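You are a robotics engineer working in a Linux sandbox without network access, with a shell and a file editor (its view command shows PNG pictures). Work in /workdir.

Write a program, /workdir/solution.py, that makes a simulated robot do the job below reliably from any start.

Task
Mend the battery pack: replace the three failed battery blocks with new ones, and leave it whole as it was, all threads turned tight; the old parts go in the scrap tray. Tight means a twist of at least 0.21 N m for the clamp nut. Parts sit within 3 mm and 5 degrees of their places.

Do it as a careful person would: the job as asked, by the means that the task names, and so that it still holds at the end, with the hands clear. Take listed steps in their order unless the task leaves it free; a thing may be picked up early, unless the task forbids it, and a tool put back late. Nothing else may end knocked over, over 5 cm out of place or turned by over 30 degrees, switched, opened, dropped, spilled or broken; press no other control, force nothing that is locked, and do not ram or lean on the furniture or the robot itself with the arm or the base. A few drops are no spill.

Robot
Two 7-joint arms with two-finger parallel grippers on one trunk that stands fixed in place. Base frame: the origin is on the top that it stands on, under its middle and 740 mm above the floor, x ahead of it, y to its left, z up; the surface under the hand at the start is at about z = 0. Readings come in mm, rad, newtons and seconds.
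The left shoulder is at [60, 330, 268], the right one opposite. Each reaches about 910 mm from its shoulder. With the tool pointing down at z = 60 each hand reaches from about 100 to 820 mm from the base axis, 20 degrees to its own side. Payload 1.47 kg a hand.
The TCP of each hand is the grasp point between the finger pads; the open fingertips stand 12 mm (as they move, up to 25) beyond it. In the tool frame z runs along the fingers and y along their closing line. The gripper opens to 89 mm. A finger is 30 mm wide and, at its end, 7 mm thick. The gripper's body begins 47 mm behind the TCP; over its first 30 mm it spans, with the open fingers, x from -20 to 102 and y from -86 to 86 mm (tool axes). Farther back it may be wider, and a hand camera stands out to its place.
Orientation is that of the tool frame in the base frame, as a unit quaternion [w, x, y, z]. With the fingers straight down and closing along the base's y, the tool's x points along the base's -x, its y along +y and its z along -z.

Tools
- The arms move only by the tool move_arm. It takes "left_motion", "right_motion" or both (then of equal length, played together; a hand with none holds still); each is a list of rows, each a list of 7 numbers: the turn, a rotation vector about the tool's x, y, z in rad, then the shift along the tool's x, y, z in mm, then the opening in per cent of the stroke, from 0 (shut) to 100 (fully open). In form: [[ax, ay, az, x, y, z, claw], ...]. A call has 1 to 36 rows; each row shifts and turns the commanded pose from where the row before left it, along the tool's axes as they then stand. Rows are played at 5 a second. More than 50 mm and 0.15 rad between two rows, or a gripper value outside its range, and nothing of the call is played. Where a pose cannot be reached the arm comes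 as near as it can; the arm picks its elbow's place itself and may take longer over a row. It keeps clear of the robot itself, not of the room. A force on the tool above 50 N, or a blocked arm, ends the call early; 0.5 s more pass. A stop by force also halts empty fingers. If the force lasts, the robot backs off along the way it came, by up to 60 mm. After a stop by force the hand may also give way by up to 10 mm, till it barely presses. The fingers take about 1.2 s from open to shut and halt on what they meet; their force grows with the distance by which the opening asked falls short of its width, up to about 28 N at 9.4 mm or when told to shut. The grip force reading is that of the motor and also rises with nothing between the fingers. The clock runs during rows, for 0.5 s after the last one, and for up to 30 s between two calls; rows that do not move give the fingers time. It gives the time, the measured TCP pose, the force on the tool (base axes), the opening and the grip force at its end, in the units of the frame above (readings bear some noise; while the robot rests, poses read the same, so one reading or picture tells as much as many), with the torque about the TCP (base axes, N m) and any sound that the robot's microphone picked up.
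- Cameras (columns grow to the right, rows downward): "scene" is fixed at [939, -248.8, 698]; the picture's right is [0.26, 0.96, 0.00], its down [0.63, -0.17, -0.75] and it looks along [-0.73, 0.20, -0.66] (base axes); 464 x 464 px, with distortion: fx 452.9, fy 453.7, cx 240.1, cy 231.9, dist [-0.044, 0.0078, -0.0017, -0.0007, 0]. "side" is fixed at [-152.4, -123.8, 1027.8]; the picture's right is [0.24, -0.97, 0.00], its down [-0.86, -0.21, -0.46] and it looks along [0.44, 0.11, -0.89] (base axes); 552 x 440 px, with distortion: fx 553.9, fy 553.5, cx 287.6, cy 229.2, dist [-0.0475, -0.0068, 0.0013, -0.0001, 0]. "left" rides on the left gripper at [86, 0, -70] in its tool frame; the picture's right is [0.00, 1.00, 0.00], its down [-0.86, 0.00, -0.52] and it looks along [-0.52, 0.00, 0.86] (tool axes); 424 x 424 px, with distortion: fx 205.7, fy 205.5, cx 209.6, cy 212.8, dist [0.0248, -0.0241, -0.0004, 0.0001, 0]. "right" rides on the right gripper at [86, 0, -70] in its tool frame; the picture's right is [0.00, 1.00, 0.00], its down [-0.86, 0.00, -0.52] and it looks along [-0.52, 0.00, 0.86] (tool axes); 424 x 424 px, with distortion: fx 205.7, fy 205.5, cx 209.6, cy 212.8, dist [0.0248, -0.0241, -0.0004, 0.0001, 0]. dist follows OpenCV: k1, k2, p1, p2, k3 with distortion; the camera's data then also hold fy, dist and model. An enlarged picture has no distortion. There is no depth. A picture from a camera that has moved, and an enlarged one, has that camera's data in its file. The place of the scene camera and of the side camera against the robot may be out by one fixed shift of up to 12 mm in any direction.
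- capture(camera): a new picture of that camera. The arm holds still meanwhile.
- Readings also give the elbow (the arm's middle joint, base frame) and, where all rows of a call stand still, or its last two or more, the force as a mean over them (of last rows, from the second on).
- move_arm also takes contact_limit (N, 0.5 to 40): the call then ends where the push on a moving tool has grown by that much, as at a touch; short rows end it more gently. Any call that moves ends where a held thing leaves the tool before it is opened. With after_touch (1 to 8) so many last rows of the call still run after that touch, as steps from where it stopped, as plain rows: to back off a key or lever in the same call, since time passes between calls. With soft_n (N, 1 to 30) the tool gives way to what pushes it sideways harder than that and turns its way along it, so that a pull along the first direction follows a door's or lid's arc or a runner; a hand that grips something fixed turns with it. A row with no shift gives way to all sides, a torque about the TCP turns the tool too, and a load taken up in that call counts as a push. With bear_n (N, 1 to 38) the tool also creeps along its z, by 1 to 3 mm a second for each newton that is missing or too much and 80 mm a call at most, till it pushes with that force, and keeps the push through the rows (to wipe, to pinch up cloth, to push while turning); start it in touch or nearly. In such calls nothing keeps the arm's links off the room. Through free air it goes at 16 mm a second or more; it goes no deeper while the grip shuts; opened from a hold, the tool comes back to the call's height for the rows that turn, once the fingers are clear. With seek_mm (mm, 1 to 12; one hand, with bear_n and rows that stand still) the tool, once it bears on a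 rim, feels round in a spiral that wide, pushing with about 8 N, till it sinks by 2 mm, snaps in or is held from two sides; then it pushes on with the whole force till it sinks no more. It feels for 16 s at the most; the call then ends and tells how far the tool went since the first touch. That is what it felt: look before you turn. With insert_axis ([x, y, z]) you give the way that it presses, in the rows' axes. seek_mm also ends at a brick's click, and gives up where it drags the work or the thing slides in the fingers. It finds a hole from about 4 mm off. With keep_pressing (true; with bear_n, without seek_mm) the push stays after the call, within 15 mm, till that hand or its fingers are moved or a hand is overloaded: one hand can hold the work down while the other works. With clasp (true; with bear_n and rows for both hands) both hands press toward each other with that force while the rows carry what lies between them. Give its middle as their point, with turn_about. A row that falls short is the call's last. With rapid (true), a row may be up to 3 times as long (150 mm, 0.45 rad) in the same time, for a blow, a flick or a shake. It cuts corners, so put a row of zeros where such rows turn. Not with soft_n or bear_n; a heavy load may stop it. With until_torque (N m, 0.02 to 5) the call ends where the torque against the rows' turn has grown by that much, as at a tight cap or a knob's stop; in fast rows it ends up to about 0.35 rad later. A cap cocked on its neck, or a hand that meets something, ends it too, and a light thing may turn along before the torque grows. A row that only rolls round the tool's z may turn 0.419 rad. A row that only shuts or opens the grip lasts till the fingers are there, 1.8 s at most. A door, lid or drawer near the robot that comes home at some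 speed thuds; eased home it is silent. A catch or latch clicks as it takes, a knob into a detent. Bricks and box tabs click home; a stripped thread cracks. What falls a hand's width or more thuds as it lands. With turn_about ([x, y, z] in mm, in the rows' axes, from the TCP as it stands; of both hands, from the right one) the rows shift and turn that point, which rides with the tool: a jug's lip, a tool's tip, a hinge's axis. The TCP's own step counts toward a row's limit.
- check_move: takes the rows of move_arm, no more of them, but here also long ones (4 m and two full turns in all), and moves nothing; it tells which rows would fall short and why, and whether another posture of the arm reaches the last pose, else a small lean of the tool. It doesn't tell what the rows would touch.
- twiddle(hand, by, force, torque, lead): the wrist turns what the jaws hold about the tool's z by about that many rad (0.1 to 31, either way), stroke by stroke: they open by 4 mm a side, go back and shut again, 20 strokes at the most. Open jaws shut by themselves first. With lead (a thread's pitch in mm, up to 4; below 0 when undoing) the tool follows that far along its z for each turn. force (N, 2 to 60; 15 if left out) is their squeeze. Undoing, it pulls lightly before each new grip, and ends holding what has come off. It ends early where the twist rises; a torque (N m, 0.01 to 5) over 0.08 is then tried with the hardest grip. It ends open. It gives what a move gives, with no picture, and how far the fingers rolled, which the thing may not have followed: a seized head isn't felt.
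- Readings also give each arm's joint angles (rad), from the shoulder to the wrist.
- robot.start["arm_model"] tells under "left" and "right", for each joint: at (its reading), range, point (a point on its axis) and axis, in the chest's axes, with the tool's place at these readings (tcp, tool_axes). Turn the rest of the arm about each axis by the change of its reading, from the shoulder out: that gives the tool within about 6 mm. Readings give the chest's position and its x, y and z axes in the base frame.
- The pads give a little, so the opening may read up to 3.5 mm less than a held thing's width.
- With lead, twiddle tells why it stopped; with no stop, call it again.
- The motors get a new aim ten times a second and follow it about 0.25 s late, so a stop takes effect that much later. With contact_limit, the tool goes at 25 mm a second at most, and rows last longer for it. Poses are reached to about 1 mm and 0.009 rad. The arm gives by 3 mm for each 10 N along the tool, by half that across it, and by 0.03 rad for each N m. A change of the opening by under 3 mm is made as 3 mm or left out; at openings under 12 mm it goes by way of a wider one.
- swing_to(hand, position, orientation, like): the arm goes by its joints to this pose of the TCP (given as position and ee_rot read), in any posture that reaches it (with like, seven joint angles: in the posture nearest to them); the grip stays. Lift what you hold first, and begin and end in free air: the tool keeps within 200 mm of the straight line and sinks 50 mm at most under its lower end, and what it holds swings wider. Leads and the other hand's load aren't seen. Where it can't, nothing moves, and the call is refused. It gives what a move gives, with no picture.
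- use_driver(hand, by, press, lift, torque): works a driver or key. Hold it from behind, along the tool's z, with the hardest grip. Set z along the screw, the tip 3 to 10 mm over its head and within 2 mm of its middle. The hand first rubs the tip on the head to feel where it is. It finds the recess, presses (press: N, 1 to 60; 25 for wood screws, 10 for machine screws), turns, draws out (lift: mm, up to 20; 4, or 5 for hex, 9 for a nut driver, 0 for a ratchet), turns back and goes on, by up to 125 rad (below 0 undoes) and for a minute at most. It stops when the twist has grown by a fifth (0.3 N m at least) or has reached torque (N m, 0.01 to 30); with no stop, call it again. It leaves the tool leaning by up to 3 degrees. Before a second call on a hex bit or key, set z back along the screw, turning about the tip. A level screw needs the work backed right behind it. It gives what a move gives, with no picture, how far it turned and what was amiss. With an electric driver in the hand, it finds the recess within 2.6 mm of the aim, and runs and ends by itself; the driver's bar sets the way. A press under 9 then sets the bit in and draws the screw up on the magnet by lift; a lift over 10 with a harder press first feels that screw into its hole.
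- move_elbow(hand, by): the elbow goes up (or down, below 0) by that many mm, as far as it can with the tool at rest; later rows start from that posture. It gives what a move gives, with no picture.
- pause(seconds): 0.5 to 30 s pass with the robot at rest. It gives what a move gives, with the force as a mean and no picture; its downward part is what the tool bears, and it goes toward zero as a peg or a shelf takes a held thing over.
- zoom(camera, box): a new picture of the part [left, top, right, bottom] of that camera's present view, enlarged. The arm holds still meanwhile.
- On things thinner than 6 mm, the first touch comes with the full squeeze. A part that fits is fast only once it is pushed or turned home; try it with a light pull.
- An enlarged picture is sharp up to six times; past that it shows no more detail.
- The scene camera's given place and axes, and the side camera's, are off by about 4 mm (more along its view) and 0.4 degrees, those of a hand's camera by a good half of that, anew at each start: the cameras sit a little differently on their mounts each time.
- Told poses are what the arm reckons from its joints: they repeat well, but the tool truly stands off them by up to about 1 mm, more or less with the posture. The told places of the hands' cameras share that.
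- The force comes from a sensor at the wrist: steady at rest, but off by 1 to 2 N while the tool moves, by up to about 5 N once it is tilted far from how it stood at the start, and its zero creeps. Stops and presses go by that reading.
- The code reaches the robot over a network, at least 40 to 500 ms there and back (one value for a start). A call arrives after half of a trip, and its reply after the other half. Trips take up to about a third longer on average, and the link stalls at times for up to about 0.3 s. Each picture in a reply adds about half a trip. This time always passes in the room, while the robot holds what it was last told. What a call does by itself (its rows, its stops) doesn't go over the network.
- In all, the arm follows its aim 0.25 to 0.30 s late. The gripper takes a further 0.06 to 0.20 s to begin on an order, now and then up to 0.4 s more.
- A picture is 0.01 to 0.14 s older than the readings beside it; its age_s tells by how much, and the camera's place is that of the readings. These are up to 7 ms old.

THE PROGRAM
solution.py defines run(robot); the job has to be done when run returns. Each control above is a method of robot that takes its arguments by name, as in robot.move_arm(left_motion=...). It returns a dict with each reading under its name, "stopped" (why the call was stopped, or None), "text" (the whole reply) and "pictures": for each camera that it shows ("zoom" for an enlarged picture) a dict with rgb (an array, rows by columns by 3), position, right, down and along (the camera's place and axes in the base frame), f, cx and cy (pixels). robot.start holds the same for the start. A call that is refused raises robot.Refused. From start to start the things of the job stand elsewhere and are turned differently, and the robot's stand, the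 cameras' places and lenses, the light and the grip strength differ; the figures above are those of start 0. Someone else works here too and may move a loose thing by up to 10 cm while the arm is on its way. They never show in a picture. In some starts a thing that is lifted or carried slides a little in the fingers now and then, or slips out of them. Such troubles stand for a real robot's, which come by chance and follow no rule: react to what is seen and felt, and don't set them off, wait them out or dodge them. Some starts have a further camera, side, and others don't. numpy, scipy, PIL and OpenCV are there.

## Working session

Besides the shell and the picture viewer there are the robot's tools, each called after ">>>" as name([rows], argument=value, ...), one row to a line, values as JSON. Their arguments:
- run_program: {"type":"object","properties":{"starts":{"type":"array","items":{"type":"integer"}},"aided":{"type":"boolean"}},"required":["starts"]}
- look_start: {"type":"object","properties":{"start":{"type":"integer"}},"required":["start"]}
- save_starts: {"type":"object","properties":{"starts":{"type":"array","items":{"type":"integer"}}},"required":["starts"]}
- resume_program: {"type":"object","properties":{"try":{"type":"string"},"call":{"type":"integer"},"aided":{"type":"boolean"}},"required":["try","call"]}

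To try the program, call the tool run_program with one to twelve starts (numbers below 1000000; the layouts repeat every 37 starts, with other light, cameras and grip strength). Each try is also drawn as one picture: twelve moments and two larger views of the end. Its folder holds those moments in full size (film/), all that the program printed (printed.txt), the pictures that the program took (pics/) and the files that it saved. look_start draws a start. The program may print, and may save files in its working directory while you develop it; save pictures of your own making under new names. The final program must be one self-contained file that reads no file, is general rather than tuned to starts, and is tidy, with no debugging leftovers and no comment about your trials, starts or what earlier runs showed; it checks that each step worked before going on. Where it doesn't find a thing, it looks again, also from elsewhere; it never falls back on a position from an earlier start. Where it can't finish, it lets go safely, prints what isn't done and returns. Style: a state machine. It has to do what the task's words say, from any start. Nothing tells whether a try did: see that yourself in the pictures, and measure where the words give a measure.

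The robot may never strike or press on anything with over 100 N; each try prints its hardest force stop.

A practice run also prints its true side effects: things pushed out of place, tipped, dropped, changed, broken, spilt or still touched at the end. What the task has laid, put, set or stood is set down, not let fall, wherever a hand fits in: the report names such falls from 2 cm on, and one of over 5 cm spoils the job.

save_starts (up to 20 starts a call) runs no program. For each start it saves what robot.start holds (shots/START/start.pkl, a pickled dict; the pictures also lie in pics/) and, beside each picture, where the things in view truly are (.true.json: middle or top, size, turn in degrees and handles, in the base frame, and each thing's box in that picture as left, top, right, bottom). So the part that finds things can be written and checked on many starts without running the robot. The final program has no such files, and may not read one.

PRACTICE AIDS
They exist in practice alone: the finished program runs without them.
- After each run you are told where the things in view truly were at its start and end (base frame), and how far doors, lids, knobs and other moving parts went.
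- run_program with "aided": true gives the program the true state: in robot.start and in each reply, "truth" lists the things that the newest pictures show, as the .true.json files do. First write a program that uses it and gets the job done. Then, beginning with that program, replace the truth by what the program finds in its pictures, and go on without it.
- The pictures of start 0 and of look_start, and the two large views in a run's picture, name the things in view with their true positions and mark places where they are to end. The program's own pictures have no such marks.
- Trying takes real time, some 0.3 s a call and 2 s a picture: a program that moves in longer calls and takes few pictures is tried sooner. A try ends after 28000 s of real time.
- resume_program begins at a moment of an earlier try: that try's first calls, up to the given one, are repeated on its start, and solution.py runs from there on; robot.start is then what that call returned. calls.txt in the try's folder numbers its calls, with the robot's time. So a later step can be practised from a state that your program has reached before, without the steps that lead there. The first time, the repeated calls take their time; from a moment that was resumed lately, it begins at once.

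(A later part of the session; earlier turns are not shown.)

```bash
cd /workdir; cat src/g_job.py
```

```text
# ---------------------------------------------------------------- the job

class State(Enum):
    SURVEY = auto()
    CALIBRATE = auto()
    READ_BLOCKS = auto()
    MAKE_ROOM = auto()
    UNDO_NUT = auto()
    LIFT_BAR = auto()
    SCRAP_BLOCK = auto()
    FIT_BLOCK = auto()
    FIT_BAR = auto()
    PRESS_BAR = auto()
    START_NUT = auto()
    TIGHTEN_NUT = auto()
    PUT_ASIDE = auto()
    SEARCH = auto()
    CLEAR_AWAY = auto()
    RECOVER = auto()
    FINISH = auto()


class Job(Hands):
    """The state machine. Each state is a method of the same name; what comes next follows from where the parts are."""

    STATES, SETBACKS = 200, 25      # at the most
    VIEWPOINTS = ((240, 200, 36), (430, 330, 200), (400, 150, 120), (300, 480, 290))   # x, y to the own side, winding

    def __init__(self, robot):
        pack, self.tray = Part('pack', PACK, np.eye(4)), Part('scrap tray', TRAY)
        self.nuts = [Part('clamp nut', NUT, pose(0, y, NUT_SEAT)) for y in (-STUD, STUD)]
        self.clamp = Part('clamp bar', CLAMP_BAR, CLAMP_SEAT)
        self.bus_bars = [Part('red bus bar', RED_BAR, RED_SEAT), Part('black bus bar', BLACK_BAR, BLACK_SEAT)]
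        self.blocks = [Part('block', NEW_BLOCK, pose(0, y, FLOOR)) for y in SLOTS]
        self.spares = [Part('new block', NEW_BLOCK) for _ in range(3)]
        self.failed, self.setbacks = [], 0
        self.parts = [pack, self.tray, *self.blocks, *self.spares, self.clamp, *self.bus_bars, *self.nuts]
        super().__init__(robot, pack, self.parts)

    def steps(self):
        """The steps of the job that are still to come, in their order, each with what it works on."""
        if any(part.pose is None for part in self.parts):
            yield State.SURVEY, self.pack
        yield from ((State.CALIBRATE, arm) for arm in self.arms if arm.pack is None)
        if not self.failed:
            yield State.READ_BLOCKS, self.pack
        if any(nut.arm is None for nut in self.nuts):
            yield State.MAKE_ROOM, self.pack
        spares = [block for block in self.spares if block.place != 'pack']
        if spares:
            yield from ((State.UNDO_NUT, nut) for nut in self.nuts if nut.place == 'pack')
            yield from ((State.LIFT_BAR, bar) for bar in (self.clamp, *self.bus_bars) if bar.place == 'pack')
        yield from ((State.SCRAP_BLOCK, block) for block in self.failed if block.place != 'tray')
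        yield from ((State.FIT_BLOCK, block) for block in spares)
        yield from ((State.FIT_BAR, bar) for bar in (*self.bus_bars, self.clamp) if bar.place != 'pack')
        yield from ((State.PRESS_BAR, bar) for bar in self.bus_bars if bar.place == 'pack' and not bar.fast)
        yield from ((State.START_NUT, nut) for nut in self.nuts if nut.place != 'pack')
        yield from ((State.TIGHTEN_NUT, nut) for nut in self.nuts if not nut.fast)

    def heed_pops(self):
        """Once a bus bar is heard to come off its pins, neither counts as fast."""
        for arm in self.arms:
            for bar in self.bus_bars if arm.popped else ():
                bar.fast = False
            arm.popped = False

    def next_state(self):
        """A full hand, a lost part and one that lies in the way come before the next step."""
        self.heed_pops()
        state, subject = next(self.steps(), (State.FINISH, None))
        if self.arm.load is not None:
            return State.PUT_ASIDE, self.arm.load
        for part in self.parts:
            if part.lost and state is not State.SURVEY:
                return State.SEARCH, part
        for part in self.parts:
            if part.place == 'astray' and part is not subject:
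                return State.SCRAP_BLOCK if part in self.failed else State.CLEAR_AWAY, part
        return state, subject

    def run(self, refused):
        state, subject = self.next_state()
        for _ in range(self.STATES):
            if state is State.FINISH or self.setbacks > self.SETBACKS:
                break
            try:
                getattr(self, state.name.lower())(subject)
                state, subject = self.next_state()
            except (Trouble, refused) as trouble:
                print(f'{state.name}: {trouble}')
                self.setbacks += 1
                state, subject = State.RECOVER, trouble
        self.finish(refused)

    # -- looking

    def overview(self, x, y, winding):
        views = []
        for self.arm in self.arms:
            if self.arm.load is None:
                self.arm.opening = Arm.STROKE
                self.travel(self.arm.upright(x, self.arm.sign * y, 380, winding))
                views.append(self.look(None))
        return views

    def find(self, views, parts, place, centre, half):
        """Places parts of one kind where the views show such a thing standing that is not yet known."""
        model, missing = parts[0].model, [part for part in parts if part.pose is None]
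        hits = detect(views, model, centre, half, 2.5 if model.width else 4.0, len(parts) + 6) if missing else ()
        for score, T in hits:
            if missing and score > 0.55 and gap(apply(T, model.skin[:400, :3]), self.bench.things()).min() > -4:
                part = missing.pop(0)
                part.place, part.pose, part.lost = place, T, False
        return not missing

    def survey(self, _):
        """Looks over the table with both hands, from more and more sides, until every part is found."""
        views = self.overview(*self.VIEWPOINTS[0])
        for viewpoint in self.VIEWPOINTS[1:]:
            views += self.overview(*viewpoint)
            if self.pack.pose is None and self.find(views, [self.pack], 'pack', (350, 0), (220, 330)):
                for part in self.bench.contents(self.pack):
                    part.pose, part.lost = self.pack.pose @ part.home, False
            if self.pack.pose is not None and all([self.find(views, [self.tray], 'tray', (340, 0), (320, 630)),
                                                   self.find(views, self.spares, 'table', (340, 0), (320, 630))]):
                return self.bench.chart(views, self.pack.pose)
        raise Trouble('not everything is to be seen')

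    def calibrate(self, arm):
        """Finds the pack as an arm reckons it, from fine marks seen with the wrist all round.

        Before the work has begun, that also gives the error in the mount of the arm's camera.
        """
        self.use(arm)
        arm.opening, gauge = Arm.STROKE, gauge_model(*(bar.place == 'pack' for bar in self.bus_bars))
        if not self.failed:
            arm.mount, T = np.eye(4), self.pack.pose
            self.travel(arm.upright(*T[:2, 3], 290, 40))
            views = [arm.look(apply(T, patch(0, 0, PIN_TOP, 120, 360)))]
            T = detect(views, PACK, T[:2, 3], (24, 24), 3)[0][1]
            T, arm.mount, _ = fit(views, gauge, T, (5, 5, 0.01, 0.01, 0.01, 2), (6, 3, 1.5), MOUNT)
            self.bench.shift(self.pack, levelled(T, 0))
        T, views = self.pack.pose, []
        for k, (winding, height) in enumerate(product((40, 130, 220, 310), (190, 140))):
            end = 100 if (k + 1) // 2 % 2 else -100
            self.approach(arm.upright(*apply(T, (0, end, height)), winding))
            views.append(self.look(apply(T, patch(0, 1.1 * end, PIN_TOP, 96, 84))))
        T, mount, quality = fit(views, gauge, T, (5, 5, 0.01, 0.15, 0.15, 2), (8, 5, 3, 1.5, 1), MOUNT)
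        if quality < 0.6:
            self.pack.lost = True
            raise Trouble(f'the pack is not seen well by the {arm.side} camera')
        if not self.failed:
            arm.mount = arm.mount @ mount
        arm.pack = levelled(T @ pose(z=PIN_TOP), 0)
        self.use(arm)

    def read_blocks(self, _):
        """Tells the failed blocks by their orange labels, which show between the bars."""
        arm, views = self.arm, []
        poses = np.array([block.pose for block in self.blocks])
        for winding in (310, 220, 130, 40):
            self.travel(arm.upright(*arm.pack[:2, 3], 260, winding))
            views.append(self.look(apply(arm.pack, PACK.corners)))
            orange, green = (np.divide(*weigh(views, model.skin[model.skin[:, 6] > 2], poses, False))
                             for model in (FAILED_BLOCK, NEW_BLOCK))
            if (orange > green).sum() == len(self.spares) and abs(orange - green).min() > 0.25:
                self.failed = [block for block, failed in zip(self.blocks, orange > green) if failed]
                for block, spare in zip(self.failed, self.spares):
                    block.name, block.model, spare.home = 'failed block', FAILED_BLOCK, block.home
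                return
        raise Trouble('the failed blocks cannot be told')

    def search(self, part):
        """Looks for a part round where it was, then over the whole table, and at last closely from all sides."""
        holder, before = part in (self.pack, self.tray), self.pack.pose
        if part.place == 'pack' and not holder:
            self.search(self.pack)
            part.lost = alike(before, self.pack.pose, 2, 1)
            if not part.lost:
                return
        aboard = self.bench.contents(part)
        model = joined([(other.model, inv(part.pose) @ other.pose) for other in aboard]) if holder else part.model
        centre, turn = apply(part.pose, model.centre)[:2], 13 * self.setbacks
        for other in aboard:
            other.lost = True
        for arm in self.arms if part is self.pack else ():
            arm.pack = None

        def look_round(centre, *viewpoint):
            self.use(self.arm if self.arm.load else self.nearest(pose(*centre)))
            self.arm.opening = 0 if self.arm.load else Arm.STROKE
            return self.orbit(centre, *viewpoint, turn)

        views = look_round(centre, 300, 0, None)
        T = seek(views, model, centre, (50, 120, 250), holder)
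        for viewpoint in self.VIEWPOINTS:
            if T is None:
                views += self.overview(*viewpoint)
                T = seek(views, model, (330, 0), [(330, 600)], holder)
        if T is not None:
            centre = apply(T, model.centre)[:2]
            self.check_others(views, (model, T))
            views = look_round(centre, 210, 50, apply(T, model.centre + (model.corners - model.centre) * 1.4))
            T = seek(views, model, centre, [model.half.max() + 20], holder)
        if T is None:
            raise Trouble(f'the {part.name} is nowhere to be seen')
        if (holder or model.period == 180) and T[:3, 0] @ part.pose[:3, 0] < 0:
            T = T @ pose(yaw=180)
        if not holder:
            T = lay_flat(views, model, T, self.floor_under(apply(T, model.centre)))
        fitted, _, quality = fit(views, model, T, STANDING if holder else LYING)
        T = fitted if quality > GOOD_FIT and tilt(T) < 45 else T
        for other in aboard:
            other.lost = False
        if holder:
            self.bench.shift(part, levelled(T, 0))
        else:
            self.settle(part, T)

    def check_others(self, views, found):
        """Counts loose parts as lost that the views do not show where they were."""
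        for part in self.parts:
            if part.place in ('table', 'astray') and not part.lost:
                seen = weigh(views, part.model.skin, part.pose[None])[1][0] * 300 ** 2 > part.model.half[:2].prod()
                hidden = gap(apply(part.pose, part.model.corners), [found]).min() < 20
                part.lost = seen and not hidden and likeness(views, part.model, part.pose)[0] < 0.22

    def floor_under(self, point):
        for holder, floor in ((self.pack, FLOOR), (self.tray, TRAY_FLOOR)):
            if (abs(apply(inv(holder.pose), point)) < holder.model.half)[:2].all():
                return floor
        return 0

    def in_tray(self, part):
        body = apply(inv(self.tray.pose) @ part.pose, part.model.skin[:, :3])
        return (abs(body[:, :2]) < TRAY.half[:2]).all() and body[:, 2].min() < 12

    def settle(self, part, T):
        """Takes note of where a part was found."""
        part.pose, seat = T, self.pack.pose @ part.home
        in_tray = self.in_tray(part)
        if part in self.nuts:
            seat[2, 3] = np.clip(T[2, 3], NUT_SEAT, NUT_START)
        if (part.place == 'pack' or part in self.failed) and tilt(T) < 5 and alike(T, seat, 3, 360):
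            part.place, part.pose = 'pack', seat
        elif in_tray and part in self.failed and not part.fell:
            part.place = 'tray'
        elif tilt(T) < 8 and T[2, 3] < 3.5 and not in_tray and gap(T[None, :3, 3], [(PACK, self.pack.pose)])[0] > 0:
            part.place, part.pose = 'table', levelled(T, 0)
        else:
            part.place = 'astray'

    # -- taking apart

    def make_room(self, _):
        """Chooses an arm and a spot on the table for each part that has to come off, the long ones first."""
        for part in (self.clamp, *self.bus_bars, *self.nuts):
            arms = [self.nearest(part.pose)] if part.model is NUT else self.arms
            choices = [(*best, arm) for arm, grip in product(arms, part.model.usual_grips[:2])
                       if arm.takes(part.pose @ grip.pose) or part.model is NUT
                       for best in islice(self.bench.free_spots(arm, part, np.eye(4), grip.pose), 1)]
            if not choices:
                raise Trouble(f'there is no room for the {part.name}')
            _, part.spot, part.arm = min(choices, key=lambda choice: choice[0])

    @staticmethod
    def righting(part):
        """Prices a grip by how near it brings a part to standing, and an arm by whether it knows the part's seat."""
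        return lambda arm, grip: 120 * grip.rests[0][0] + 15 * (part.arm not in (None, arm))

    def undo_nut(self, nut):
        arm = nut.arm
        nut.fast = False
        if not self.reach_for(nut, [arm], lambda _, grip: 1000 * grip.cost):
            return
        for _ in range(16):
            self.regrip(nut, -1)
            self.turn(nut, -arm.room(-1))
            if nut.pose[2, 3] > NUT_START - THREAD and not self.on_thread():
                break
        else:
            raise Trouble('the clamp nut does not come off')
        arm.load, arm.held, nut.place = nut, inv(arm.grip.pose), 'hand'
        nut.pose = arm.pose @ arm.held
        self.rise()

    def lift_bar(self, bar):
        arm = bar.arm
        if self.reach_for(bar, [arm], lambda _, grip: 1000 * grip.cost):
            self.squeeze(bar)
            arm.hold(bar, bar.pose)
            arm.play(arm.line(raised(arm.aim, 16), 4))
            self.rise()

    def clear_away(self, part):
        self.pick(part, self.arms, self.righting(part))

    def put_aside(self, part):
        """Lays the load on the table, as near to standing as the grip allows, where it can be taken again."""
        arm = self.arm

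        def promising(steps, spot):
            ways = self.bench.grasps(part, spot, [arm], self.righting(part))
            return steps % 1 or any(grip.cost == 0 or grip.rests[0][0] < steps for _, grip, _ in islice(ways, 1))

        def spots():
            for choosy, (steps, rest) in product((True, False), arm.grip.rests):
                free = (spot for _, spot in self.bench.free_spots(arm, part, rest, inv(arm.held)))
                yield from (spot for spot in islice(free, 40) if not choosy or promising(steps, spot))

        spot = self.bring_over(spots())
        part.spot = None
        self.set_down(spot, 'table')

    def scrap_block(self, block):
        """Sets a block down in the tray. One that fell into it is set down anew, unless no hand gets to it."""
        if block.tries > 2 and self.in_tray(block):
            block.place = 'tray'
            return
        arm = self.nearest(self.tray.pose)
        if not self.pick(block, self.arms, lambda other, _: 300 * (other is not arm)) or self.arm is not arm:
            return
        for _ in range(3):
            before = self.tray.pose
            spot = self.bring_over(spot for _, rest in arm.grip.rests
                                   for _, spot in self.bench.free_spots(arm, block, rest, inv(arm.held), self.tray))
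            if not self.sight(self.tray):
                self.search(self.tray)
            if alike(before, self.tray.pose, 6, 3):
                return self.set_down(spot, 'tray')
        raise Trouble('the scrap tray does not stay put')

    # -- putting together

    def fetch(self, part):
        """Takes a part up; tells whether it is held so that it can go into its seat."""
        def suits(arm, grip):
            seat = arm.pack @ part.home
            return grip.cost == 0 and (arm is part.arm if part.model is NUT else arm.takes(seat @ grip.pose))

        def rank(arm, grip):
            return self.righting(part)(arm, grip) + 40 * (not suits(arm, grip))

        return self.pick(part, self.arms, rank) and suits(self.arm, self.arm.grip)

    def fit_block(self, block):
        if self.fetch(block):
            seat = self.arm.pack @ block.home
            self.insert(seat, POCKET, 4, prepare=self.see_load)
            self.let_go('pack', seat)
            self.rise()
            if not self.sight(block, strict=True):
                raise Trouble('the new block does not stand right in the pack')

    def fit_bar(self, bar):
        if self.fetch(bar):
            seat = self.arm.pack @ bar.home
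            rim = (STUD_TOP if bar is self.clamp else PIN_TOP) - seat[2, 3]
            self.feel_load(seat, rim)
            self.insert(seat, rim, 4, lambda: bar is self.clamp or self.snaps())
            self.let_go('pack', seat)
            self.rise()
            bar.fast = bar is not self.clamp or self.touch(bar) < 3
            self.rise()
            if not bar.fast:
                bar.place, bar.lost = 'astray', True
                raise Trouble('the clamp bar does not lie flat')

    def press_bar(self, bar):
        """Presses a bus bar home again; if it stays high, it is looked for as one that lies astray."""
        self.use(bar.arm)
        self.touch(bar)
        self.snaps()
        self.rise()
        bar.fast = self.touch(bar) < 1.5
        self.rise()
        if not bar.fast:
            bar.place, bar.lost = 'astray', True
            raise Trouble(f'the {bar.name} is not home')

    def start_nut(self, nut):
        """Sets a nut on its stud and runs it down; the first one not so far that it would tip the clamp bar."""
        def caught():
            nonlocal turned
            turned = arm.spin(raised(arm.aim, -0.5), (arm.pose @ arm.held)[:2, 3], arm.room(1), THREAD)[0]
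            return self.on_thread()

        if not self.fetch(nut):
            return
        arm, turned = self.arm, 0
        stud = (arm.pack @ nut.home)[:2, 3]
        goal = arm.upright(*stud, 0, 180 + arm.sign * Arm.WRIST) @ arm.held
        self.insert(pose(*stud, NUT_START, heading(goal)), 0, SLIDE, caught)
        self.let_go('pack', pose(*stud, NUT_START - THREAD * turned / 360))
        while (angle := 360 * (nut.pose[2, 3] - NUT_SEAT - 0.3) / THREAD) > 30:
            self.regrip(nut, 1)
            if self.turn(nut, min(angle, arm.room(1)), until_torque=SNUG):
                break
        if all(other.place == 'pack' for other in self.nuts):
            self.wring(nut, SNUG)
        arm.set_fingers(NUT.width + 12)
        self.rise()

    def tighten_nut(self, nut):
        """Turns a nut well past the twist asked, or past enough of it if the fingers slip before."""
        if self.reach_for(nut, [nut.arm], lambda _, grip: 1000 * grip.cost):
            nut.fast = self.wring(nut, TIGHT) > ENOUGH
            self.arm.set_fingers(NUT.width + 12)
            self.rise()
            if not nut.fast:
                raise Trouble('the clamp nut does not get tight')

    # -- setbacks and the end

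    def recover(self, trouble):
        """Frees the working hand. Unless a part merely slipped out, the pack may have been pushed."""
        arm = self.arm
        arm.opening = arm.width + 3.5 if arm.load is None and arm.width > 6 and arm.opening == 0 else arm.opening
        arm.set_fingers(arm.opening)
        self.rise()
        if not isinstance(trouble, Slip) and arm.pack is not None and alike(arm.pose, arm.pack, 300, 360):
            self.arms[0].pack = self.arms[1].pack = None
        if isinstance(trouble, Blocked) or arm.contorted:
            self.unwind()

    def abandon(self):
        """Lowers the load until it meets something, and lets go."""
        self.arm.feel(raised(self.arm.aim, -self.arm.aim[2, 3]), 4)
        self.let_go('astray')

    def finish(self, refused):
        left = [f"{state.name.lower().replace('_', ' ')} ({part.name})" for state, part in self.steps()]
        for step in (lambda: self.arm.load and self.put_aside(self.arm.load), lambda: self.arm.load and self.abandon(),
                     lambda: self.recover(None), lambda: [self.park(arm) for arm in self.arms]):
            try:
                step()
            except (Trouble, refused) as trouble:
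                print(f'FINISH: {trouble}')
        print('Not done: ' + ', '.join(left) if left else 'The pack is mended.')


def run(robot):
    Job(robot).run(robot.Refused)
```

```bash
cd /workdir; cat dev/harness.py dev/drop2.py dev/st.py dev/fv.py dev/sum.sh dev/odd.sh dev/ed.py
```

```text
# ======== dev harness (not part of the final program)
import pickle, os, sys, time, traceback
np.set_printoptions(precision=2, suppress=True, linewidth=220)
LOG = open('log.txt', 'w')
def log(*a): print(*a, file=LOG, flush=True)
gauge_model = cache(gauge_model); GAUGE = gauge_model(True, True); GAUGE0 = gauge_model(False, False); GAUGE1 = gauge_model(True, False); GAUGE2 = gauge_model(False, True)
MODELS = {k: v for k, v in globals().items() if isinstance(v, Model)}
def mname(m): return next((k for k, v in MODELS.items() if v is m), 'JOINED')
TRUE_NAME = {'NEW_BLOCK': 'battery block', 'FAILED_BLOCK': 'failed battery block', 'RED_BAR': 'red bus bar', 'BLACK_BAR': 'black bus bar',
             'CLAMP_BAR': 'clamp bar', 'NUT': 'clamp nut', 'TRAY': 'scrap tray', 'GAUGE': 'clamp bar'}
class D: calls = CALL0; truth = None; pic = 0; clock = 0.0; job = None; last = {}; t0 = time.process_time()
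def yawp(T): return np.r_[T[:3, 3], heading(T)]
def who(k):
    names = []
    f = sys._getframe(k)
    while f is not None and len(names) < 2:
        if not f.f_code.co_name.startswith('<') and f.f_code.co_name not in ('g', 'w'): names.append(f.f_code.co_name)
        f = f.f_back
    return '/'.join(names[::-1])
class Proxy:
    def __init__(s, r): s.r = r; s.start = r.start; s.Refused = r.Refused
    def __getattr__(s, name):
        f = getattr(s.r, name)
        def call(**kw):
            D.calls += 1
            cpu = time.process_time() - D.t0
            if cpu > 2.5: log(f'   CPU {cpu:.1f}')
            try: r = f(**kw)
            except Exception as e: log('REFUSED', name, e); raise
            finally: D.t0 = time.process_time()
            if r.get('truth') is not None and name in ('capture', 'zoom'): D.truth = r['truth']
            if name == 'move_arm':
                h = 'left' if 'left_motion' in kw else 'right'; rows = np.array(kw[h + '_motion']); D.clock = r['clock']; D.last = r
                ex = [l.replace('the force on the tool changed by as much as was asked; the commanded pose now lies on the row\'s line, as far along as the tool got', 'touch')[:170] for l in r['text'].split('\n') if not l.startswith(('left_', 'right_', 'chest', 'clock', 'stops so')) and 'joints allow' not in l]
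                q = r[h + '_ee_rot']; R = Rotation.from_quat([*q[1:], q[0]]).as_matrix(); o = {k: v for k, v in kw.items() if 'motion' not in k}
                log(f"{D.calls} {r['clock']:.1f} {h[0]} {who(3)} n{len(rows)} {list(o.values()) or ''} p{r[h+'_position']} y{np.degrees(np.arctan2(-R[0,1],R[1,1])):.1f} j{np.degrees(r[h+'_joint angles'][6]):.0f}",
                    f"F{np.round(r.get(h+'_mean force', r[h+'_ft_force']),1)} T{r[h+'_ft_torque'][2]} w{r[h+'_width']}", *ex)
            elif name in ('move_elbow', 'swing_to'):
                h = kw['hand']; log(f"{D.calls} {r['clock']:.1f} {h[0]} POSTURE {name} {who(3)} p{r[h+'_position']} j{np.degrees(r[h+'_joint angles']).round()} e{r[h+'_elbow']}")
            elif name == 'check_move' and 'fall short' in r['text']: log(D.calls, 'check', r['text'][:200])
            return r
        return call
def true_of(model, T):
    n = TRUE_NAME.get(mname(model))
    c = apply(T, (0, 0, 80) if model is GAUGE else model.centre)
    ts = [t for t in D.truth or [] if t['name'] == n and 'centre' in t]
    if not ts: return ''
    t = min(ts, key=lambda t: np.linalg.norm(np.array(t['centre']) - c))
    e = c - t['centre']; yw = t['yaw'] + (90 if 'block' in n or model is GAUGE or model is TRAY else 0)
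    return f"err{e} dyaw{0 if model is NUT else wrap(heading(T) - yw, 360 if model is NEW_BLOCK else 180):.1f} tilt{t.get('tilt')}"
_View = View.__init__
def view_init(s, picture, mount=np.eye(4), cover=()):
    _View(s, picture, mount, cover); D.pic += 1; s.n = D.pic
    p = {k: v for k, v in picture.items() if k != 'rgb'}; p['png'] = cv2.imencode('.png', picture['rgb'])[1]
    os.makedirs('v', exist_ok=True)
    a = D.job.arm if D.job else None
    s.saved = dict(pic=p, mount=mount, cover=list(cover), truth=D.truth, tool=a and a.pose, width=a and a.width, side=a and a.side)
    pickle.dump(s.saved, open(f'v/{D.pic:03d}.pkl', 'wb'))
View.__init__ = view_init
_expect = View.expect
def expect(s, things, table):
    s.saved.update(things=[(mname(m), T) for m, T in things], table=table); pickle.dump(s.saved, open(f'v/{s.n:03d}.pkl', 'wb'))
    return _expect(s, things, table)
View.expect = expect
FITS = []
def keep(**k): FITS.append(k); pickle.dump(FITS, open('fits.pkl', 'wb'))
_fit = fit
def fit(views, model, T, spread, *a, **k):
    r = _fit(views, model, T, spread, *a, **k)
    log(f"   FIT {who(2)} v{views[0].n} {mname(model)} q{r[2]:.2f} d{untwist(inv(T) @ r[0])}", true_of(model, r[0]), f"mount{untwist(r[1])}" if 'GAUGE' in mname(model) else '', f"at{yawp(r[0] @ pose(z=PIN_TOP))}" if 'GAUGE' in mname(model) else '')
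    keep(who=who(2), views=[v.n for v in views], model=mname(model), prior=T, spread=spread, args=a, result=r[0], q=r[2])
    return r
_detect = detect
def detect(views, model, *a, **k):
    r = _detect(views, model, *a, **k)
    log(f"   DETECT v{views[0].n} {mname(model)}", [(round(float(s), 2), *np.round(yawp(T)[[0, 1, 3]]).astype(int).tolist()) for s, T in r[:5]])
    return r
_likeness = likeness
def likeness(views, model, T):
    r = _likeness(views, model, T)
    log(f"   LIKE {who(2)} v{[v.n for v in views]} {mname(model)} at{apply(T, model.centre)} tilt{tilt(T):.0f} match{r[0]:.2f} gain{r[1]:.2f}", true_of(model, T))
    keep(who=who(2), views=[v.n for v in views], model=mname(model), result=T, q=r[0])
    return r
def after(cls, name, note):
    f = getattr(cls, name)
    def w(*a, **k):
        r = f(*a, **k); log('   ' + name.upper(), note(r, *a)); return r
    setattr(cls, name, w)
after(Job, 'settle', lambda r, s, part, T: f'{part.name} {part.place} {yawp(part.pose)} tilt {tilt(T):.0f} {true_of(part.model, T)}')
after(Hands, 'see_load', lambda r, s: f'{untwist(s.arm.held @ s.arm.grip.pose)}')
after(Hands, 'feel_load', lambda r, s, *a: f'{untwist(s.arm.held @ s.arm.grip.pose)}')
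after(Bench, 'chart', lambda r, s, *a: f'top {s.top.ravel()} leaflet {[yawp(T) for m, T in s.fixtures[5:]]}')
after(Job, 'make_room', lambda r, s, *a: [(p.name, p.arm.side, np.round(yawp(p.spot)).tolist()) for p in s.parts if p.spot is not None])
after(Hands, 'bring_over', lambda r, s, *a: f'{yawp(r)} tilt {tilt(r):.0f}')
after(Hands, 'touch', lambda r, *a: f'{r:.1f}')
_close_in = Hands.close_in
def close_in(s, part):
    g = s.arm.grip; T = part.pose @ g.pose
    log(f"   GRIP {s.arm.side} {part.name} {part.place} cost{g.cost:.0f} width{g.width:.1f} open{s.arm.opening} steps{g.rests[0][0]} tool{yawp(T)} lean{180 - tilt(T):.0f} wind{s.arm.winding(T):.0f}")
    return _close_in(s, part)
Hands.close_in = close_in
CLASSES = (Job, Arm, Part, Bench, View, Grip)
class P(pickle.Pickler):
    def persistent_id(s, o):
        if isinstance(o, Proxy): return 'robot'
        if isinstance(o, Model): return mname(o)
        if isinstance(o, type) and o in CLASSES: return o.__name__
class U(pickle.Unpickler):
    def persistent_load(s, k): return D.robot if k == 'robot' else globals()[k]
def wrap_state(name):
    f = getattr(Job, name)
    def g(s, subject):
        if sys._getframe(1).f_code.co_name == 'run':
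            log(f"=== {name} {getattr(subject, 'name', getattr(subject, 'side', ''))} call {D.calls} t {D.clock:.0f}")
            P(open(f'state_{D.calls}.pkl', 'wb')).dump(s)
            if STOP and name in STOP: raise KeyboardInterrupt
        try: return f(s, subject)
        except Trouble as e: log('!!! TROUBLE', name, e); raise
    setattr(Job, name, g)
for st in State:
    if st.name not in ('FINISH', 'DONE'): wrap_state(st.name.lower())
def run(robot):
    D.robot = Proxy(robot); D.truth = robot.start.get('truth')
    D.job = job = U(open(RESUME, 'rb')).load() if RESUME else Job(D.robot)
    for arm in job.arms:
        for k, v in dict(barred=[], popped=False).items(): arm.__dict__.setdefault(k, v)
        if not hasattr(arm, 'joints'):
            first = U(open(os.path.dirname(RESUME).replace('034_start12', '025_start12') + '/state_0.pkl', 'rb')).load().arms[arm.side == 'right']
            arm.joints, arm.first_pose = first.readings['arm_model'][arm.side], first.pose
    for part in job.parts: part.__dict__.setdefault('drags', [])
    if RESUME and len(job.bench.fixtures) == 4:
        job.bench.fixtures[3:3] = [(WALL, pose(350, side * (max(side * edge, 540) + 120 + WALL.half[1]))) for side, edge in zip((-1, 1), job.bench.top[:, 1])]
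    try:
        if 'experiment' in globals(): experiment(job)
        else: job.run(robot.Refused)
    except KeyboardInterrupt: print('stopped')
    except Exception: log(traceback.format_exc()); print(traceback.format_exc()[-600:])
    print(f'clock {D.clock:.0f} calls {D.calls}')
# dev only: lets go of the load at random on the way, to practise the recoveries
DROP_P, DROP_MAX = 0.15, 3
_travel = Hands.travel
def travel(s, target):
    arm = s.arm
    if not hasattr(D, 'rng'): D.rng = np.random.default_rng(int(abs(D.robot.start['left_position'][0]) * 10) + CALL0); D.drops = 0
    if arm.load is not None and arm.grip.cost == 0 and D.drops < DROP_MAX and np.linalg.norm((arm.aim - target)[:2, 3]) > 60 and D.rng.random() < DROP_P:
        D.drops += 1
        path = s.bench.route(arm, target); k = int(D.rng.integers(max(len(path) - 1, 1)))
        if k > 30: arm.play(path[:k - 3]); path = path[k - 3:]; k = 3
        path = (path + [path[-1]] * 4)[:k + 4]
        rows = arm.rows(path)
        for r in rows[max(k - 1, 0):]: r[6] = 60
        arm.readings = arm.robot.move_arm(**{arm.side + '_motion': rows}); arm.aim, arm.landings = arm.pose, 0
        part = arm.unload('astray'); part.lost = part.fell = True
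        arm.set_fingers(0)
        raise Slip(f'INJECTED drop of the {part.name} at {path[k][:3, 3]}')
    return _travel(s, target)
Hands.travel = travel

Job.STATES = 85
OLD = [439.2, 365.5, 382.9]
_rise = Hands.rise
def rise(s):
    arm = s.arm
    if not hasattr(D, 'rng2'): D.rng2 = np.random.default_rng(int(abs(D.robot.start['left_position'][1]) * 10) + CALL0)
    caller = sys._getframe(1).f_code.co_name
    if arm.load is not None and float(D.robot.start['left_position'][0]) not in OLD and caller in ('pick', 'lift_bar', 'undo_nut') and getattr(D, 'drops', 0) < DROP_MAX and D.rng2.random() < 0.1:
        D.drops += 1
        path = arm.line(s.bench.hover(arm, arm.aim), 12)
        if len(path) > 3:
            rows = arm.rows(path + [path[-1]] * 3); k = int(D.rng2.integers(len(path) - 3, len(path)))
            for r in rows[k:]: r[6] = min(100, (arm.width + 8) / 0.888)
            arm.readings = arm.robot.move_arm(**{arm.side + '_motion': rows}); arm.aim, arm.landings = arm.pose, 0
            part = arm.unload('astray'); part.lost = part.fell = True
            arm.opening = arm.width
            raise Slip(f'INJECTED drop of the {part.name} on lifting')
    return _rise(s)
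Hands.rise = rise
"""offline: load a pickled job state with the current source"""
import sys,glob,pickle,types
src=''.join(open(f).read() for f in sorted(glob.glob('/workdir/src/*.py')))
M=types.ModuleType('m'); exec(compile(src,'src','exec'),M.__dict__); globals().update({k:v for k,v in M.__dict__.items() if not k.startswith('__')})
np.set_printoptions(precision=2,suppress=True,linewidth=200)
class U(pickle.Unpickler):
    def persistent_load(s,k): return None if k=='robot' else getattr(M,k)
def state(run,call):
    job=U(open(f'/workdir/runs/{run}/state_{call}.pkl','rb')).load()
    for arm in job.arms:
        for k,v in dict(barred=[],popped=False).items(): arm.__dict__.setdefault(k,v)
        if not hasattr(arm,'joints'):
            first=U(open(f'/workdir/runs/{run.replace("034_start12","025_start12")}/state_0.pkl','rb')).load().arms[arm.side=='right']
            arm.joints,arm.first_pose=first.readings['arm_model'][arm.side],first.pose
    for part in job.parts: part.__dict__.setdefault('drags', [])
    if len(job.bench.fixtures)==4:
        job.bench.fixtures[3:3]=[(WALL,pose(350,side*(max(side*edge,540)+120+WALL.half[1]))) for side,edge in zip((-1,1),job.bench.top[:,1])]
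    return job
def yawp(T): return np.r_[T[:3,3],heading(T)]
def plan(job,extra=(),name='/workdir/tmp/m.png'):
    b=job.bench; P=grid((350,0),(350,650),1.25,0)
    im=cv2.resize(np.clip(b.bare*4,0,120).astype(np.uint8),P.shape[1::-1]); im=cv2.cvtColor(im,cv2.COLOR_GRAY2BGR)
    im[np.min([gap(P+(0,0,z),b.things()) for z in (3,10,45,150)],0)<0]=(0,128,255)
    for pts,col in extra:
        for p in pts: cv2.circle(im,(int((p[1]+650)/1.25),int(p[0]/1.25)),1,col,-1)
    cv2.imwrite(name,im)
"""offline: reload views / fits of a run"""
import sys,pickle,glob
sys.path.insert(0,'/workdir'); sys.path.insert(0,'/workdir/dev')
from viz import *
def view(run,n):
    d=pickle.load(open(f'/workdir/runs/{run}/v/{n:03d}.pkl','rb')); p=dict(d['pic']); p['rgb']=cv2.imdecode(p['png'],1)
    v=View(p,d['mount'],d['cover']); v.d=d; return v
def fits(run): return pickle.load(open(f'/workdir/runs/{run}/fits.pkl','rb'))
def show(v,model,T,s=2,span=1):
    im=draw(v,[],s); e=find_edges(v,v.camera,model,T,span)
    px=v.project(apply(T,e[:,:3]))[0]; size=np.linalg.norm(e[:,5:7],axis=1); miss=((px-e[:,3:5])*e[:,5:7]).sum(1)
    ok=(e[:,7]>0)&(abs(miss)<0.5+0.6*size)
    for p,o in zip(px,ok): cv2.circle(im,tuple((((p+0.5)*s-0.5)*16).astype(int)),20,(255,255,0) if o else (255,0,255),-1,cv2.LINE_AA,4)
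    return im
if __name__=='__main__':
    ims=[];lab=[]
    for a in sys.argv[3:]:
        run,ns=a.split(':')
        for n in map(int,ns.split(',')):
            v=view(run,n); F=[f for f in fits(run) if f['views']==[n]]
            if F:
                f=F[0]; ims.append(show(v,globals()[f['model']],f['result'],float(sys.argv[2]))); lab.append(f"{run} v{n} q{f['q']:.2f}")
            else: ims.append(draw(v,[],float(sys.argv[2]))); lab.append(f'{run} v{n}')
    mont(ims,'/workdir/tmp/m.png',int(sys.argv[1]),1,lab)
def seen(run,ns):
    vs=[view(run,n) for n in ns]
    return [v.expect([(globals()[m],T) for m,T in v.d['things']],v.d['table']) for v in vs]
#!/bin/bash
# compact digest of a run's log
for r in "$@"; do echo "#### $r"; awk '
/^===/{printf "\n%s %s %s [%s t%s]", $2, $3=="call"?"":$3, ($4=="call"||$3=="call")?"":$4, $(NF-2), $NF; next}
/TROUBLE|Traceback|Error|REFUSED/{printf "\n   %s", substr($0,1,150); next}
/GAUGE/ && !/d\[.*mount.*xx/{for(i=1;i<=NF;i++) if($i~/^q0|^q1/) q=$i; if(match($0,/at\[.*\]/)) printf " %s %s", q, substr($0,RSTART,RLENGTH); next}
/SETTLE|TOUCH/{s=$0; gsub(/ +/," ",s); printf " %s", substr(s,1,110); next}
/_LOAD/{s=$0; gsub(/[\[\]]/," ",s); split(s,a," +"); printf " z%s", a[5]; next}
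/GRIP/ && !/cost0 /{s=$0; gsub(/ +/," ",s); printf " {%s}", s; next}
/insert\/advance/{printf " I"; next}
/drag\//{printf " DRAG"; next}
/heard/{match($0,/heard: [a-z]+/); printf " <%s>", substr($0,RSTART+7,RLENGTH-7)}
/wring\/turn|turn\/spin n1 /{for(i=1;i<=NF;i++) if($i~/^T-?0/) printf " %d", 100*substr($i,2)}
/ check /{printf " chk"}
END{print ""}' runs/$r/log.txt; done
#!/bin/bash
# only the unusual lines of a digest
for r in "$@"; do dev/sum.sh $r | awk '/^####|TROUBLE|Error|Traceback|REFUSED|search|clear_away|press_bar|GRIP|DRAG| I .*I .*I |chk chk|<thud|<crack/' | sed 's/ \[\([0-9]*\) t[0-9]*\]/ @\1/; s/tool\[[^]]*\]//; s/z-\?[0-9.]* //g' | cut -c1-${W:-190} | uniq | head -${N:-40}; done
def sub(f,a,b,n=1):
    s=open(f).read(); assert s.count(a)>=1,(f,a); assert n!=1 or s.count(a)==1,(f,a,s.count(a)); open(f,'w').write(s.replace(a,b))
def cut(f,a,b,new):
    s=open(f).read(); i=s.index(a); j=s.index(b,i+1) if b else len(s); open(f,'w').write(s[:i]+new+s[j:])
A='src/a_geom.py'; B='src/b_models.py'; C='src/c_vision.py'; D='src/d_arm.py'; E='src/e_bench.py'; F='src/f_hands.py'; G='src/g_job.py'; H='dev/harness.py'
```

```bash
cd /workdir; grep -n "LIKE" runs/041_start165/log.txt | head -30 | cut -c1-220; echo; grep -n "LIKE" runs/041_start185/log.txt | head -24 | cut -c1-220; python dev/fv.py 4 1 041_start165:37,38,39,40,41,42,43,44
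```

```text
234:   LIKE search/seek v[37, 38, 39, 40] FAILED_BLOCK at[ 336.67 -155.16   15.23] tilt90 match0.58 gain0.53 err[-0.33  1.84  2.23] dyaw12.8 tilt90
235:   LIKE search/seek v[37, 38, 39, 40] FAILED_BLOCK at[ 337.12 -154.92   15.12] tilt90 match0.58 gain0.53 err[0.12 2.08 2.12] dyaw9.5 tilt90
236:   LIKE search/seek v[37, 38, 39, 40] FAILED_BLOCK at[ 336.53 -155.29   13.84] tilt88 match0.58 gain0.54 err[-0.47  1.71  0.84] dyaw-79.9 tilt90
237:   LIKE search/check_others v[37, 38, 39, 40] NEW_BLOCK at[405.  272.5  33. ] tilt0 match0.71 gain-0.19 err[ 0.  -0.5  0. ] dyaw1.1 tilt0
238:   LIKE search/check_others v[37, 38, 39, 40] NEW_BLOCK at[117.5  57.5  33. ] tilt0 match0.77 gain-0.13 err[ 1.5 -2.5  0. ] dyaw1.7 tilt0
239:   LIKE search/check_others v[37, 38, 39, 40] NEW_BLOCK at[445. 385.  33.] tilt0 match0.75 gain-0.17 err[ 0.  0. -0.] dyaw2.3 tilt0
240:   LIKE search/check_others v[37, 38, 39, 40] CLAMP_BAR at[195.75   0.93  12.  ] tilt0 match0.99 gain-0.00 err[-0.25 -0.07  0.  ] dyaw-0.2 tilt0
241:   LIKE search/check_others v[37, 38, 39, 40] RED_BAR at[434.94  -4.45  12.  ] tilt0 match0.95 gain-0.00 err[-0.06  0.55  0.  ] dyaw-0.2 tilt0
242:   LIKE search/check_others v[37, 38, 39, 40] NUT at[ 489.77 -355.57   15.  ] tilt0 match0.94 gain-0.04 err[-0.23  0.43  0.  ] dyaw0.0 tilt0
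243:   LIKE search/check_others v[37, 38, 39, 40] NUT at[309.5  260.61  15.  ] tilt0 match0.91 gain-0.01 err[-0.5  -0.39  0.  ] dyaw0.0 tilt0
249:   LIKE search/seek v[41, 42, 43, 44] FAILED_BLOCK at[ 336.91 -155.32   12.71] tilt91 match0.41 gain0.36 err[-0.09  1.68 -0.29] dyaw-76.3 tilt90
259:   LIKE search/seek v[45, 46, 47, 48] FAILED_BLOCK at[ 336.43 -154.77   16.15] tilt97 match0.50 gain0.44 err[-0.57  2.23  3.15] dyaw-84.5 tilt90
260:   LIKE search/seek v[45, 46, 47, 48] FAILED_BLOCK at[ 336.88 -155.12   13.4 ] tilt90 match0.51 gain0.46 err[-0.12  1.88  0.4 ] dyaw18.8 tilt90
261:   LIKE search/seek v[45, 46, 47, 48] FAILED_BLOCK at[ 337.03 -155.51   15.7 ] tilt90 match0.51 gain0.45 err[0.03 1.49 2.7 ] dyaw17.8 tilt90
267:   LIKE search/seek v[45, 46, 47, 48, 49, 50] FAILED_BLOCK at[ 336.28 -155.51   12.46] tilt88 match0.52 gain0.47 err[-0.72  1.49 -0.54] dyaw-77.5 tilt90
272:   LIKE search/seek v[45, 46, 47, 48, 49, 50, 51, 52] FAILED_BLOCK at[ 336.81 -155.71   12.45] tilt89 match0.52 gain0.46 err[-0.19  1.29 -0.55] dyaw-69.0 tilt90
275:   LIKE search/seek v[45, 46, 47, 48, 49, 50, 51, 52, 53, 54] FAILED_BLOCK at[ 336.71 -155.56   12.35] tilt90 match0.54 gain0.49 err[-0.29  1.44 -0.65] dyaw16.0 tilt90
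276:   LIKE search/check_others v[45, 46, 47, 48, 49, 50, 51, 52, 53, 54] NEW_BLOCK at[405.  272.5  33. ] tilt0 match0.74 gain-0.16 err[ 0.  -0.5  0. ] dyaw1.1 tilt0
277:   LIKE search/check_others v[45, 46, 47, 48, 49, 50, 51, 52, 53, 54] NEW_BLOCK at[117.5  57.5  33. ] tilt0 match0.74 gain-0.13 err[ 1.5 -2.5  0. ] dyaw1.7 tilt0
278:   LIKE search/check_others v[45, 46, 47, 48, 49, 50, 51, 52, 53, 54] NEW_BLOCK at[445. 385.  33.] tilt0 match0.72 gain-0.17 err[ 0.  0. -0.] dyaw2.3 tilt0
279:   LIKE search/check_others v[45, 46, 47, 48, 49, 50, 51, 52, 53, 54] CLAMP_BAR at[195.75   0.93  12.  ] tilt0 match0.99 gain-0.00 err[-0.25 -0.07  0.  ] dyaw-0.2 tilt0
280:   LIKE search/check_others v[45, 46, 47, 48, 49, 50, 51, 52, 53, 54] RED_BAR at[434.94  -4.45  12.  ] tilt0 match0.96 gain-0.00 err[-0.06  0.55  0.  ] dyaw-0.2 tilt0
281:   LIKE search/check_others v[45, 46, 47, 48, 49, 50, 51, 52, 53, 54] BLACK_BAR at[390.09 484.94  12.  ] tilt0 match0.84 gain-0.11 err[ 0.09 -1.06  0.  ] dyaw0.1 tilt0
282:   LIKE search/check_others v[45, 46, 47, 48, 49, 50, 51, 52, 53, 54] NUT at[ 489.77 -355.57   15.  ] tilt0 match0.91 gain-0.05 err[-0.23  0.43  0.  ] dyaw0.0 tilt0
283:   LIKE search/check_others v[45, 46, 47, 48, 49, 50, 51, 52, 53, 54] NUT at[309.5  260.61  15.  ] tilt0 match0.95 gain-0.01 err[-0.5  -0.39  0.  ] dyaw0.0 tilt0
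289:   LIKE search/seek v[55, 56, 57, 58] FAILED_BLOCK at[ 336.71 -154.87   12.57] tilt91 match0.41 gain0.37 err[-0.29  2.13 -0.43] dyaw-81.8 tilt90
299:   LIKE search/seek v[59, 60, 61, 62] FAILED_BLOCK at[ 337.5  -155.24   16.2 ] tilt94 match0.48 gain0.43 err[0.5  1.76 3.2 ] dyaw70.7 tilt90
300:   LIKE search/seek v[59, 60, 61, 62] FAILED_BLOCK at[ 337.23 -154.73   16.1 ] tilt94 match0.48 gain0.43 err[0.23 2.27 3.1 ] dyaw-41.9 tilt90
301:   LIKE search/seek v[59, 60, 61, 62] FAILED_BLOCK at[ 337.13 -155.35   12.99] tilt90 match0.48 gain0.45 err[ 0.13  1.65 -0.01] dyaw-62.9 tilt90
305:   LIKE search/seek v[59, 60, 61, 62, 63, 64] FAILED_BLOCK at[ 336.91 -155.4    13.2 ] tilt89 match0.50 gain0.45 err[-0.09  1.6   0.2 ] dyaw-45.6 tilt90

255:   LIKE search/seek v[43, 44, 45, 46] FAILED_BLOCK at[ 237.4  -272.18   29.26] tilt1 match0.55 gain-0.24 err[-2.6  -2.18 -7.74] dyaw0.2 tilt0
256:   LIKE search/seek v[43, 44, 45, 46] FAILED_BLOCK at[ 353.82 -119.48   37.04] tilt169 match0.33 gain0.06 err[  3.82   3.52 -15.96] dyaw-0.2 tilt163
257:   LIKE search/seek v[43, 44, 45, 46] FAILED_BLOCK at[ 354.56 -108.72   34.08] tilt166 match0.50 gain0.04 err[  4.56  14.28 -18.92] dyaw-19.6 tilt163
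262:   LIKE search/seek v[43, 44, 45, 46, 47, 48] FAILED_BLOCK at[100.79 337.3   50.27] tilt151 match0.00 gain0.00 err[-249.21  460.3    -2.73] dyaw-88.0 tilt163
266:   LIKE search/seek v[43, 44, 45, 46, 47, 48, 49, 50] FAILED_BLOCK at[ 350.9  -128.16   43.64] tilt164 match0.39 gain0.08 err[ 0.9  -5.16 -9.36] dyaw9.5 tilt163
269:   LIKE search/seek v[43, 44, 45, 46, 47, 48, 49, 50, 51, 52] FAILED_BLOCK at[ 350.44 -121.57   41.88] tilt165 match0.40 gain0.08 err[  0.44   1.43 -11.12] dyaw0.8 tilt163
272:   LIKE search/seek v[43, 44, 45, 46, 47, 48, 49, 50, 51, 52, 53, 54] FAILED_BLOCK at[ 350.43 -121.9    42.99] tilt164 match0.40 gain0.09 err[  0.43   1.1  -10.01] dyaw0.7 tilt163
283:   LIKE search/seek v[55, 56, 57, 58] FAILED_BLOCK at[ 235.89 -272.03   29.82] tilt0 match0.64 gain-0.18 err[-4.11 -2.03 -7.18] dyaw0.4 tilt0
284:   LIKE search/seek v[55, 56, 57, 58] FAILED_BLOCK at[ 354.12 -118.94   36.5 ] tilt171 match0.31 gain0.06 err[  4.12   4.06 -16.5 ] dyaw3.5 tilt163
285:   LIKE search/seek v[55, 56, 57, 58] FAILED_BLOCK at[ 356.08 -107.71   34.79] tilt168 match0.51 gain0.04 err[  6.08  15.29 -18.21] dyaw-19.2 tilt163
290:   LIKE search/seek v[55, 56, 57, 58, 59, 60] FAILED_BLOCK at[ 64.77 302.34  84.48] tilt102 match0.00 gain0.00 err[-285.23  425.34   31.48] dyaw40.3 tilt163
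293:   LIKE search/seek v[55, 56, 57, 58, 59, 60, 61, 62] FAILED_BLOCK at[ 350.44 -121.98   42.17] tilt165 match0.33 gain0.08 err[  0.44   1.02 -10.83] dyaw2.1 tilt163
296:   LIKE search/seek v[55, 56, 57, 58, 59, 60, 61, 62, 63, 64] FAILED_BLOCK at[ 350.72 -120.77   42.23] tilt165 match0.38 gain0.07 err[  0.72   2.23 -10.77] dyaw-0.7 tilt163
299:   LIKE search/seek v[55, 56, 57, 58, 59, 60, 61, 62, 63, 64, 65, 66] FAILED_BLOCK at[ 351.89 -121.98   43.24] tilt163 match0.36 gain0.07 err[ 1.89  1.02 -9.76] dyaw1.3 tilt163
311:   LIKE search/seek v[67, 68, 69, 70] FAILED_BLOCK at[ 236.06 -272.3    29.53] tilt1 match0.57 gain-0.23 err[-3.94 -2.3  -7.47] dyaw0.3 tilt0
312:   LIKE search/seek v[67, 68, 69, 70] FAILED_BLOCK at[ 351.53 -120.45   38.21] tilt168 match0.29 gain0.05 err[  1.53   2.55 -14.79] dyaw-1.1 tilt163
313:   LIKE search/seek v[67, 68, 69, 70] FAILED_BLOCK at[ 485.87 -499.55   64.97] tilt131 match0.73 gain0.43 err[ 100.87 -197.55   27.97] dyaw20.4 tilt0
318:   LIKE search/seek v[67, 68, 69, 70, 71, 72] FAILED_BLOCK at[ 702.71 -588.24   41.62] tilt128 match0.00 gain0.00 err[ 317.71 -286.24    4.62] dyaw88.9 tilt0
322:   LIKE search/seek v[67, 68, 69, 70, 71, 72, 73, 74] FAILED_BLOCK at[508.68 192.32  53.22] tilt99 match0.00 gain0.00 err[158.68 315.32   0.22] dyaw26.7 tilt163
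325:   LIKE search/seek v[67, 68, 69, 70, 71, 72, 73, 74, 75, 76] FAILED_BLOCK at[506.93 156.76  49.63] tilt91 match0.00 gain0.00 err[156.93 279.76  -3.37] dyaw-48.6 tilt163
328:   LIKE search/seek v[67, 68, 69, 70, 71, 72, 73, 74, 75, 76, 77, 78] FAILED_BLOCK at[ 350.35 -121.13   43.08] tilt163 match0.38 gain0.07 err[ 0.35  1.87 -9.92] dyaw-0.5 tilt163
340:   LIKE search/seek v[79, 80, 81, 82] FAILED_BLOCK at[ 236.26 -272.26   30.1 ] tilt1 match0.61 gain-0.21 err[-3.74 -2.26 -6.9 ] dyaw0.3 tilt0
341:   LIKE search/seek v[79, 80, 81, 82] FAILED_BLOCK at[ 354.64 -119.39   37.29] tilt171 match0.29 gain0.06 err[  4.64   3.61 -15.71] dyaw1.2 tilt163
342:   LIKE search/seek v[79, 80, 81, 82] FAILED_BLOCK at[ 353.8  -120.77   35.52] tilt171 match0.25 gain0.05 err[  3.8    2.23 -17.48] dyaw4.7 tilt163
```

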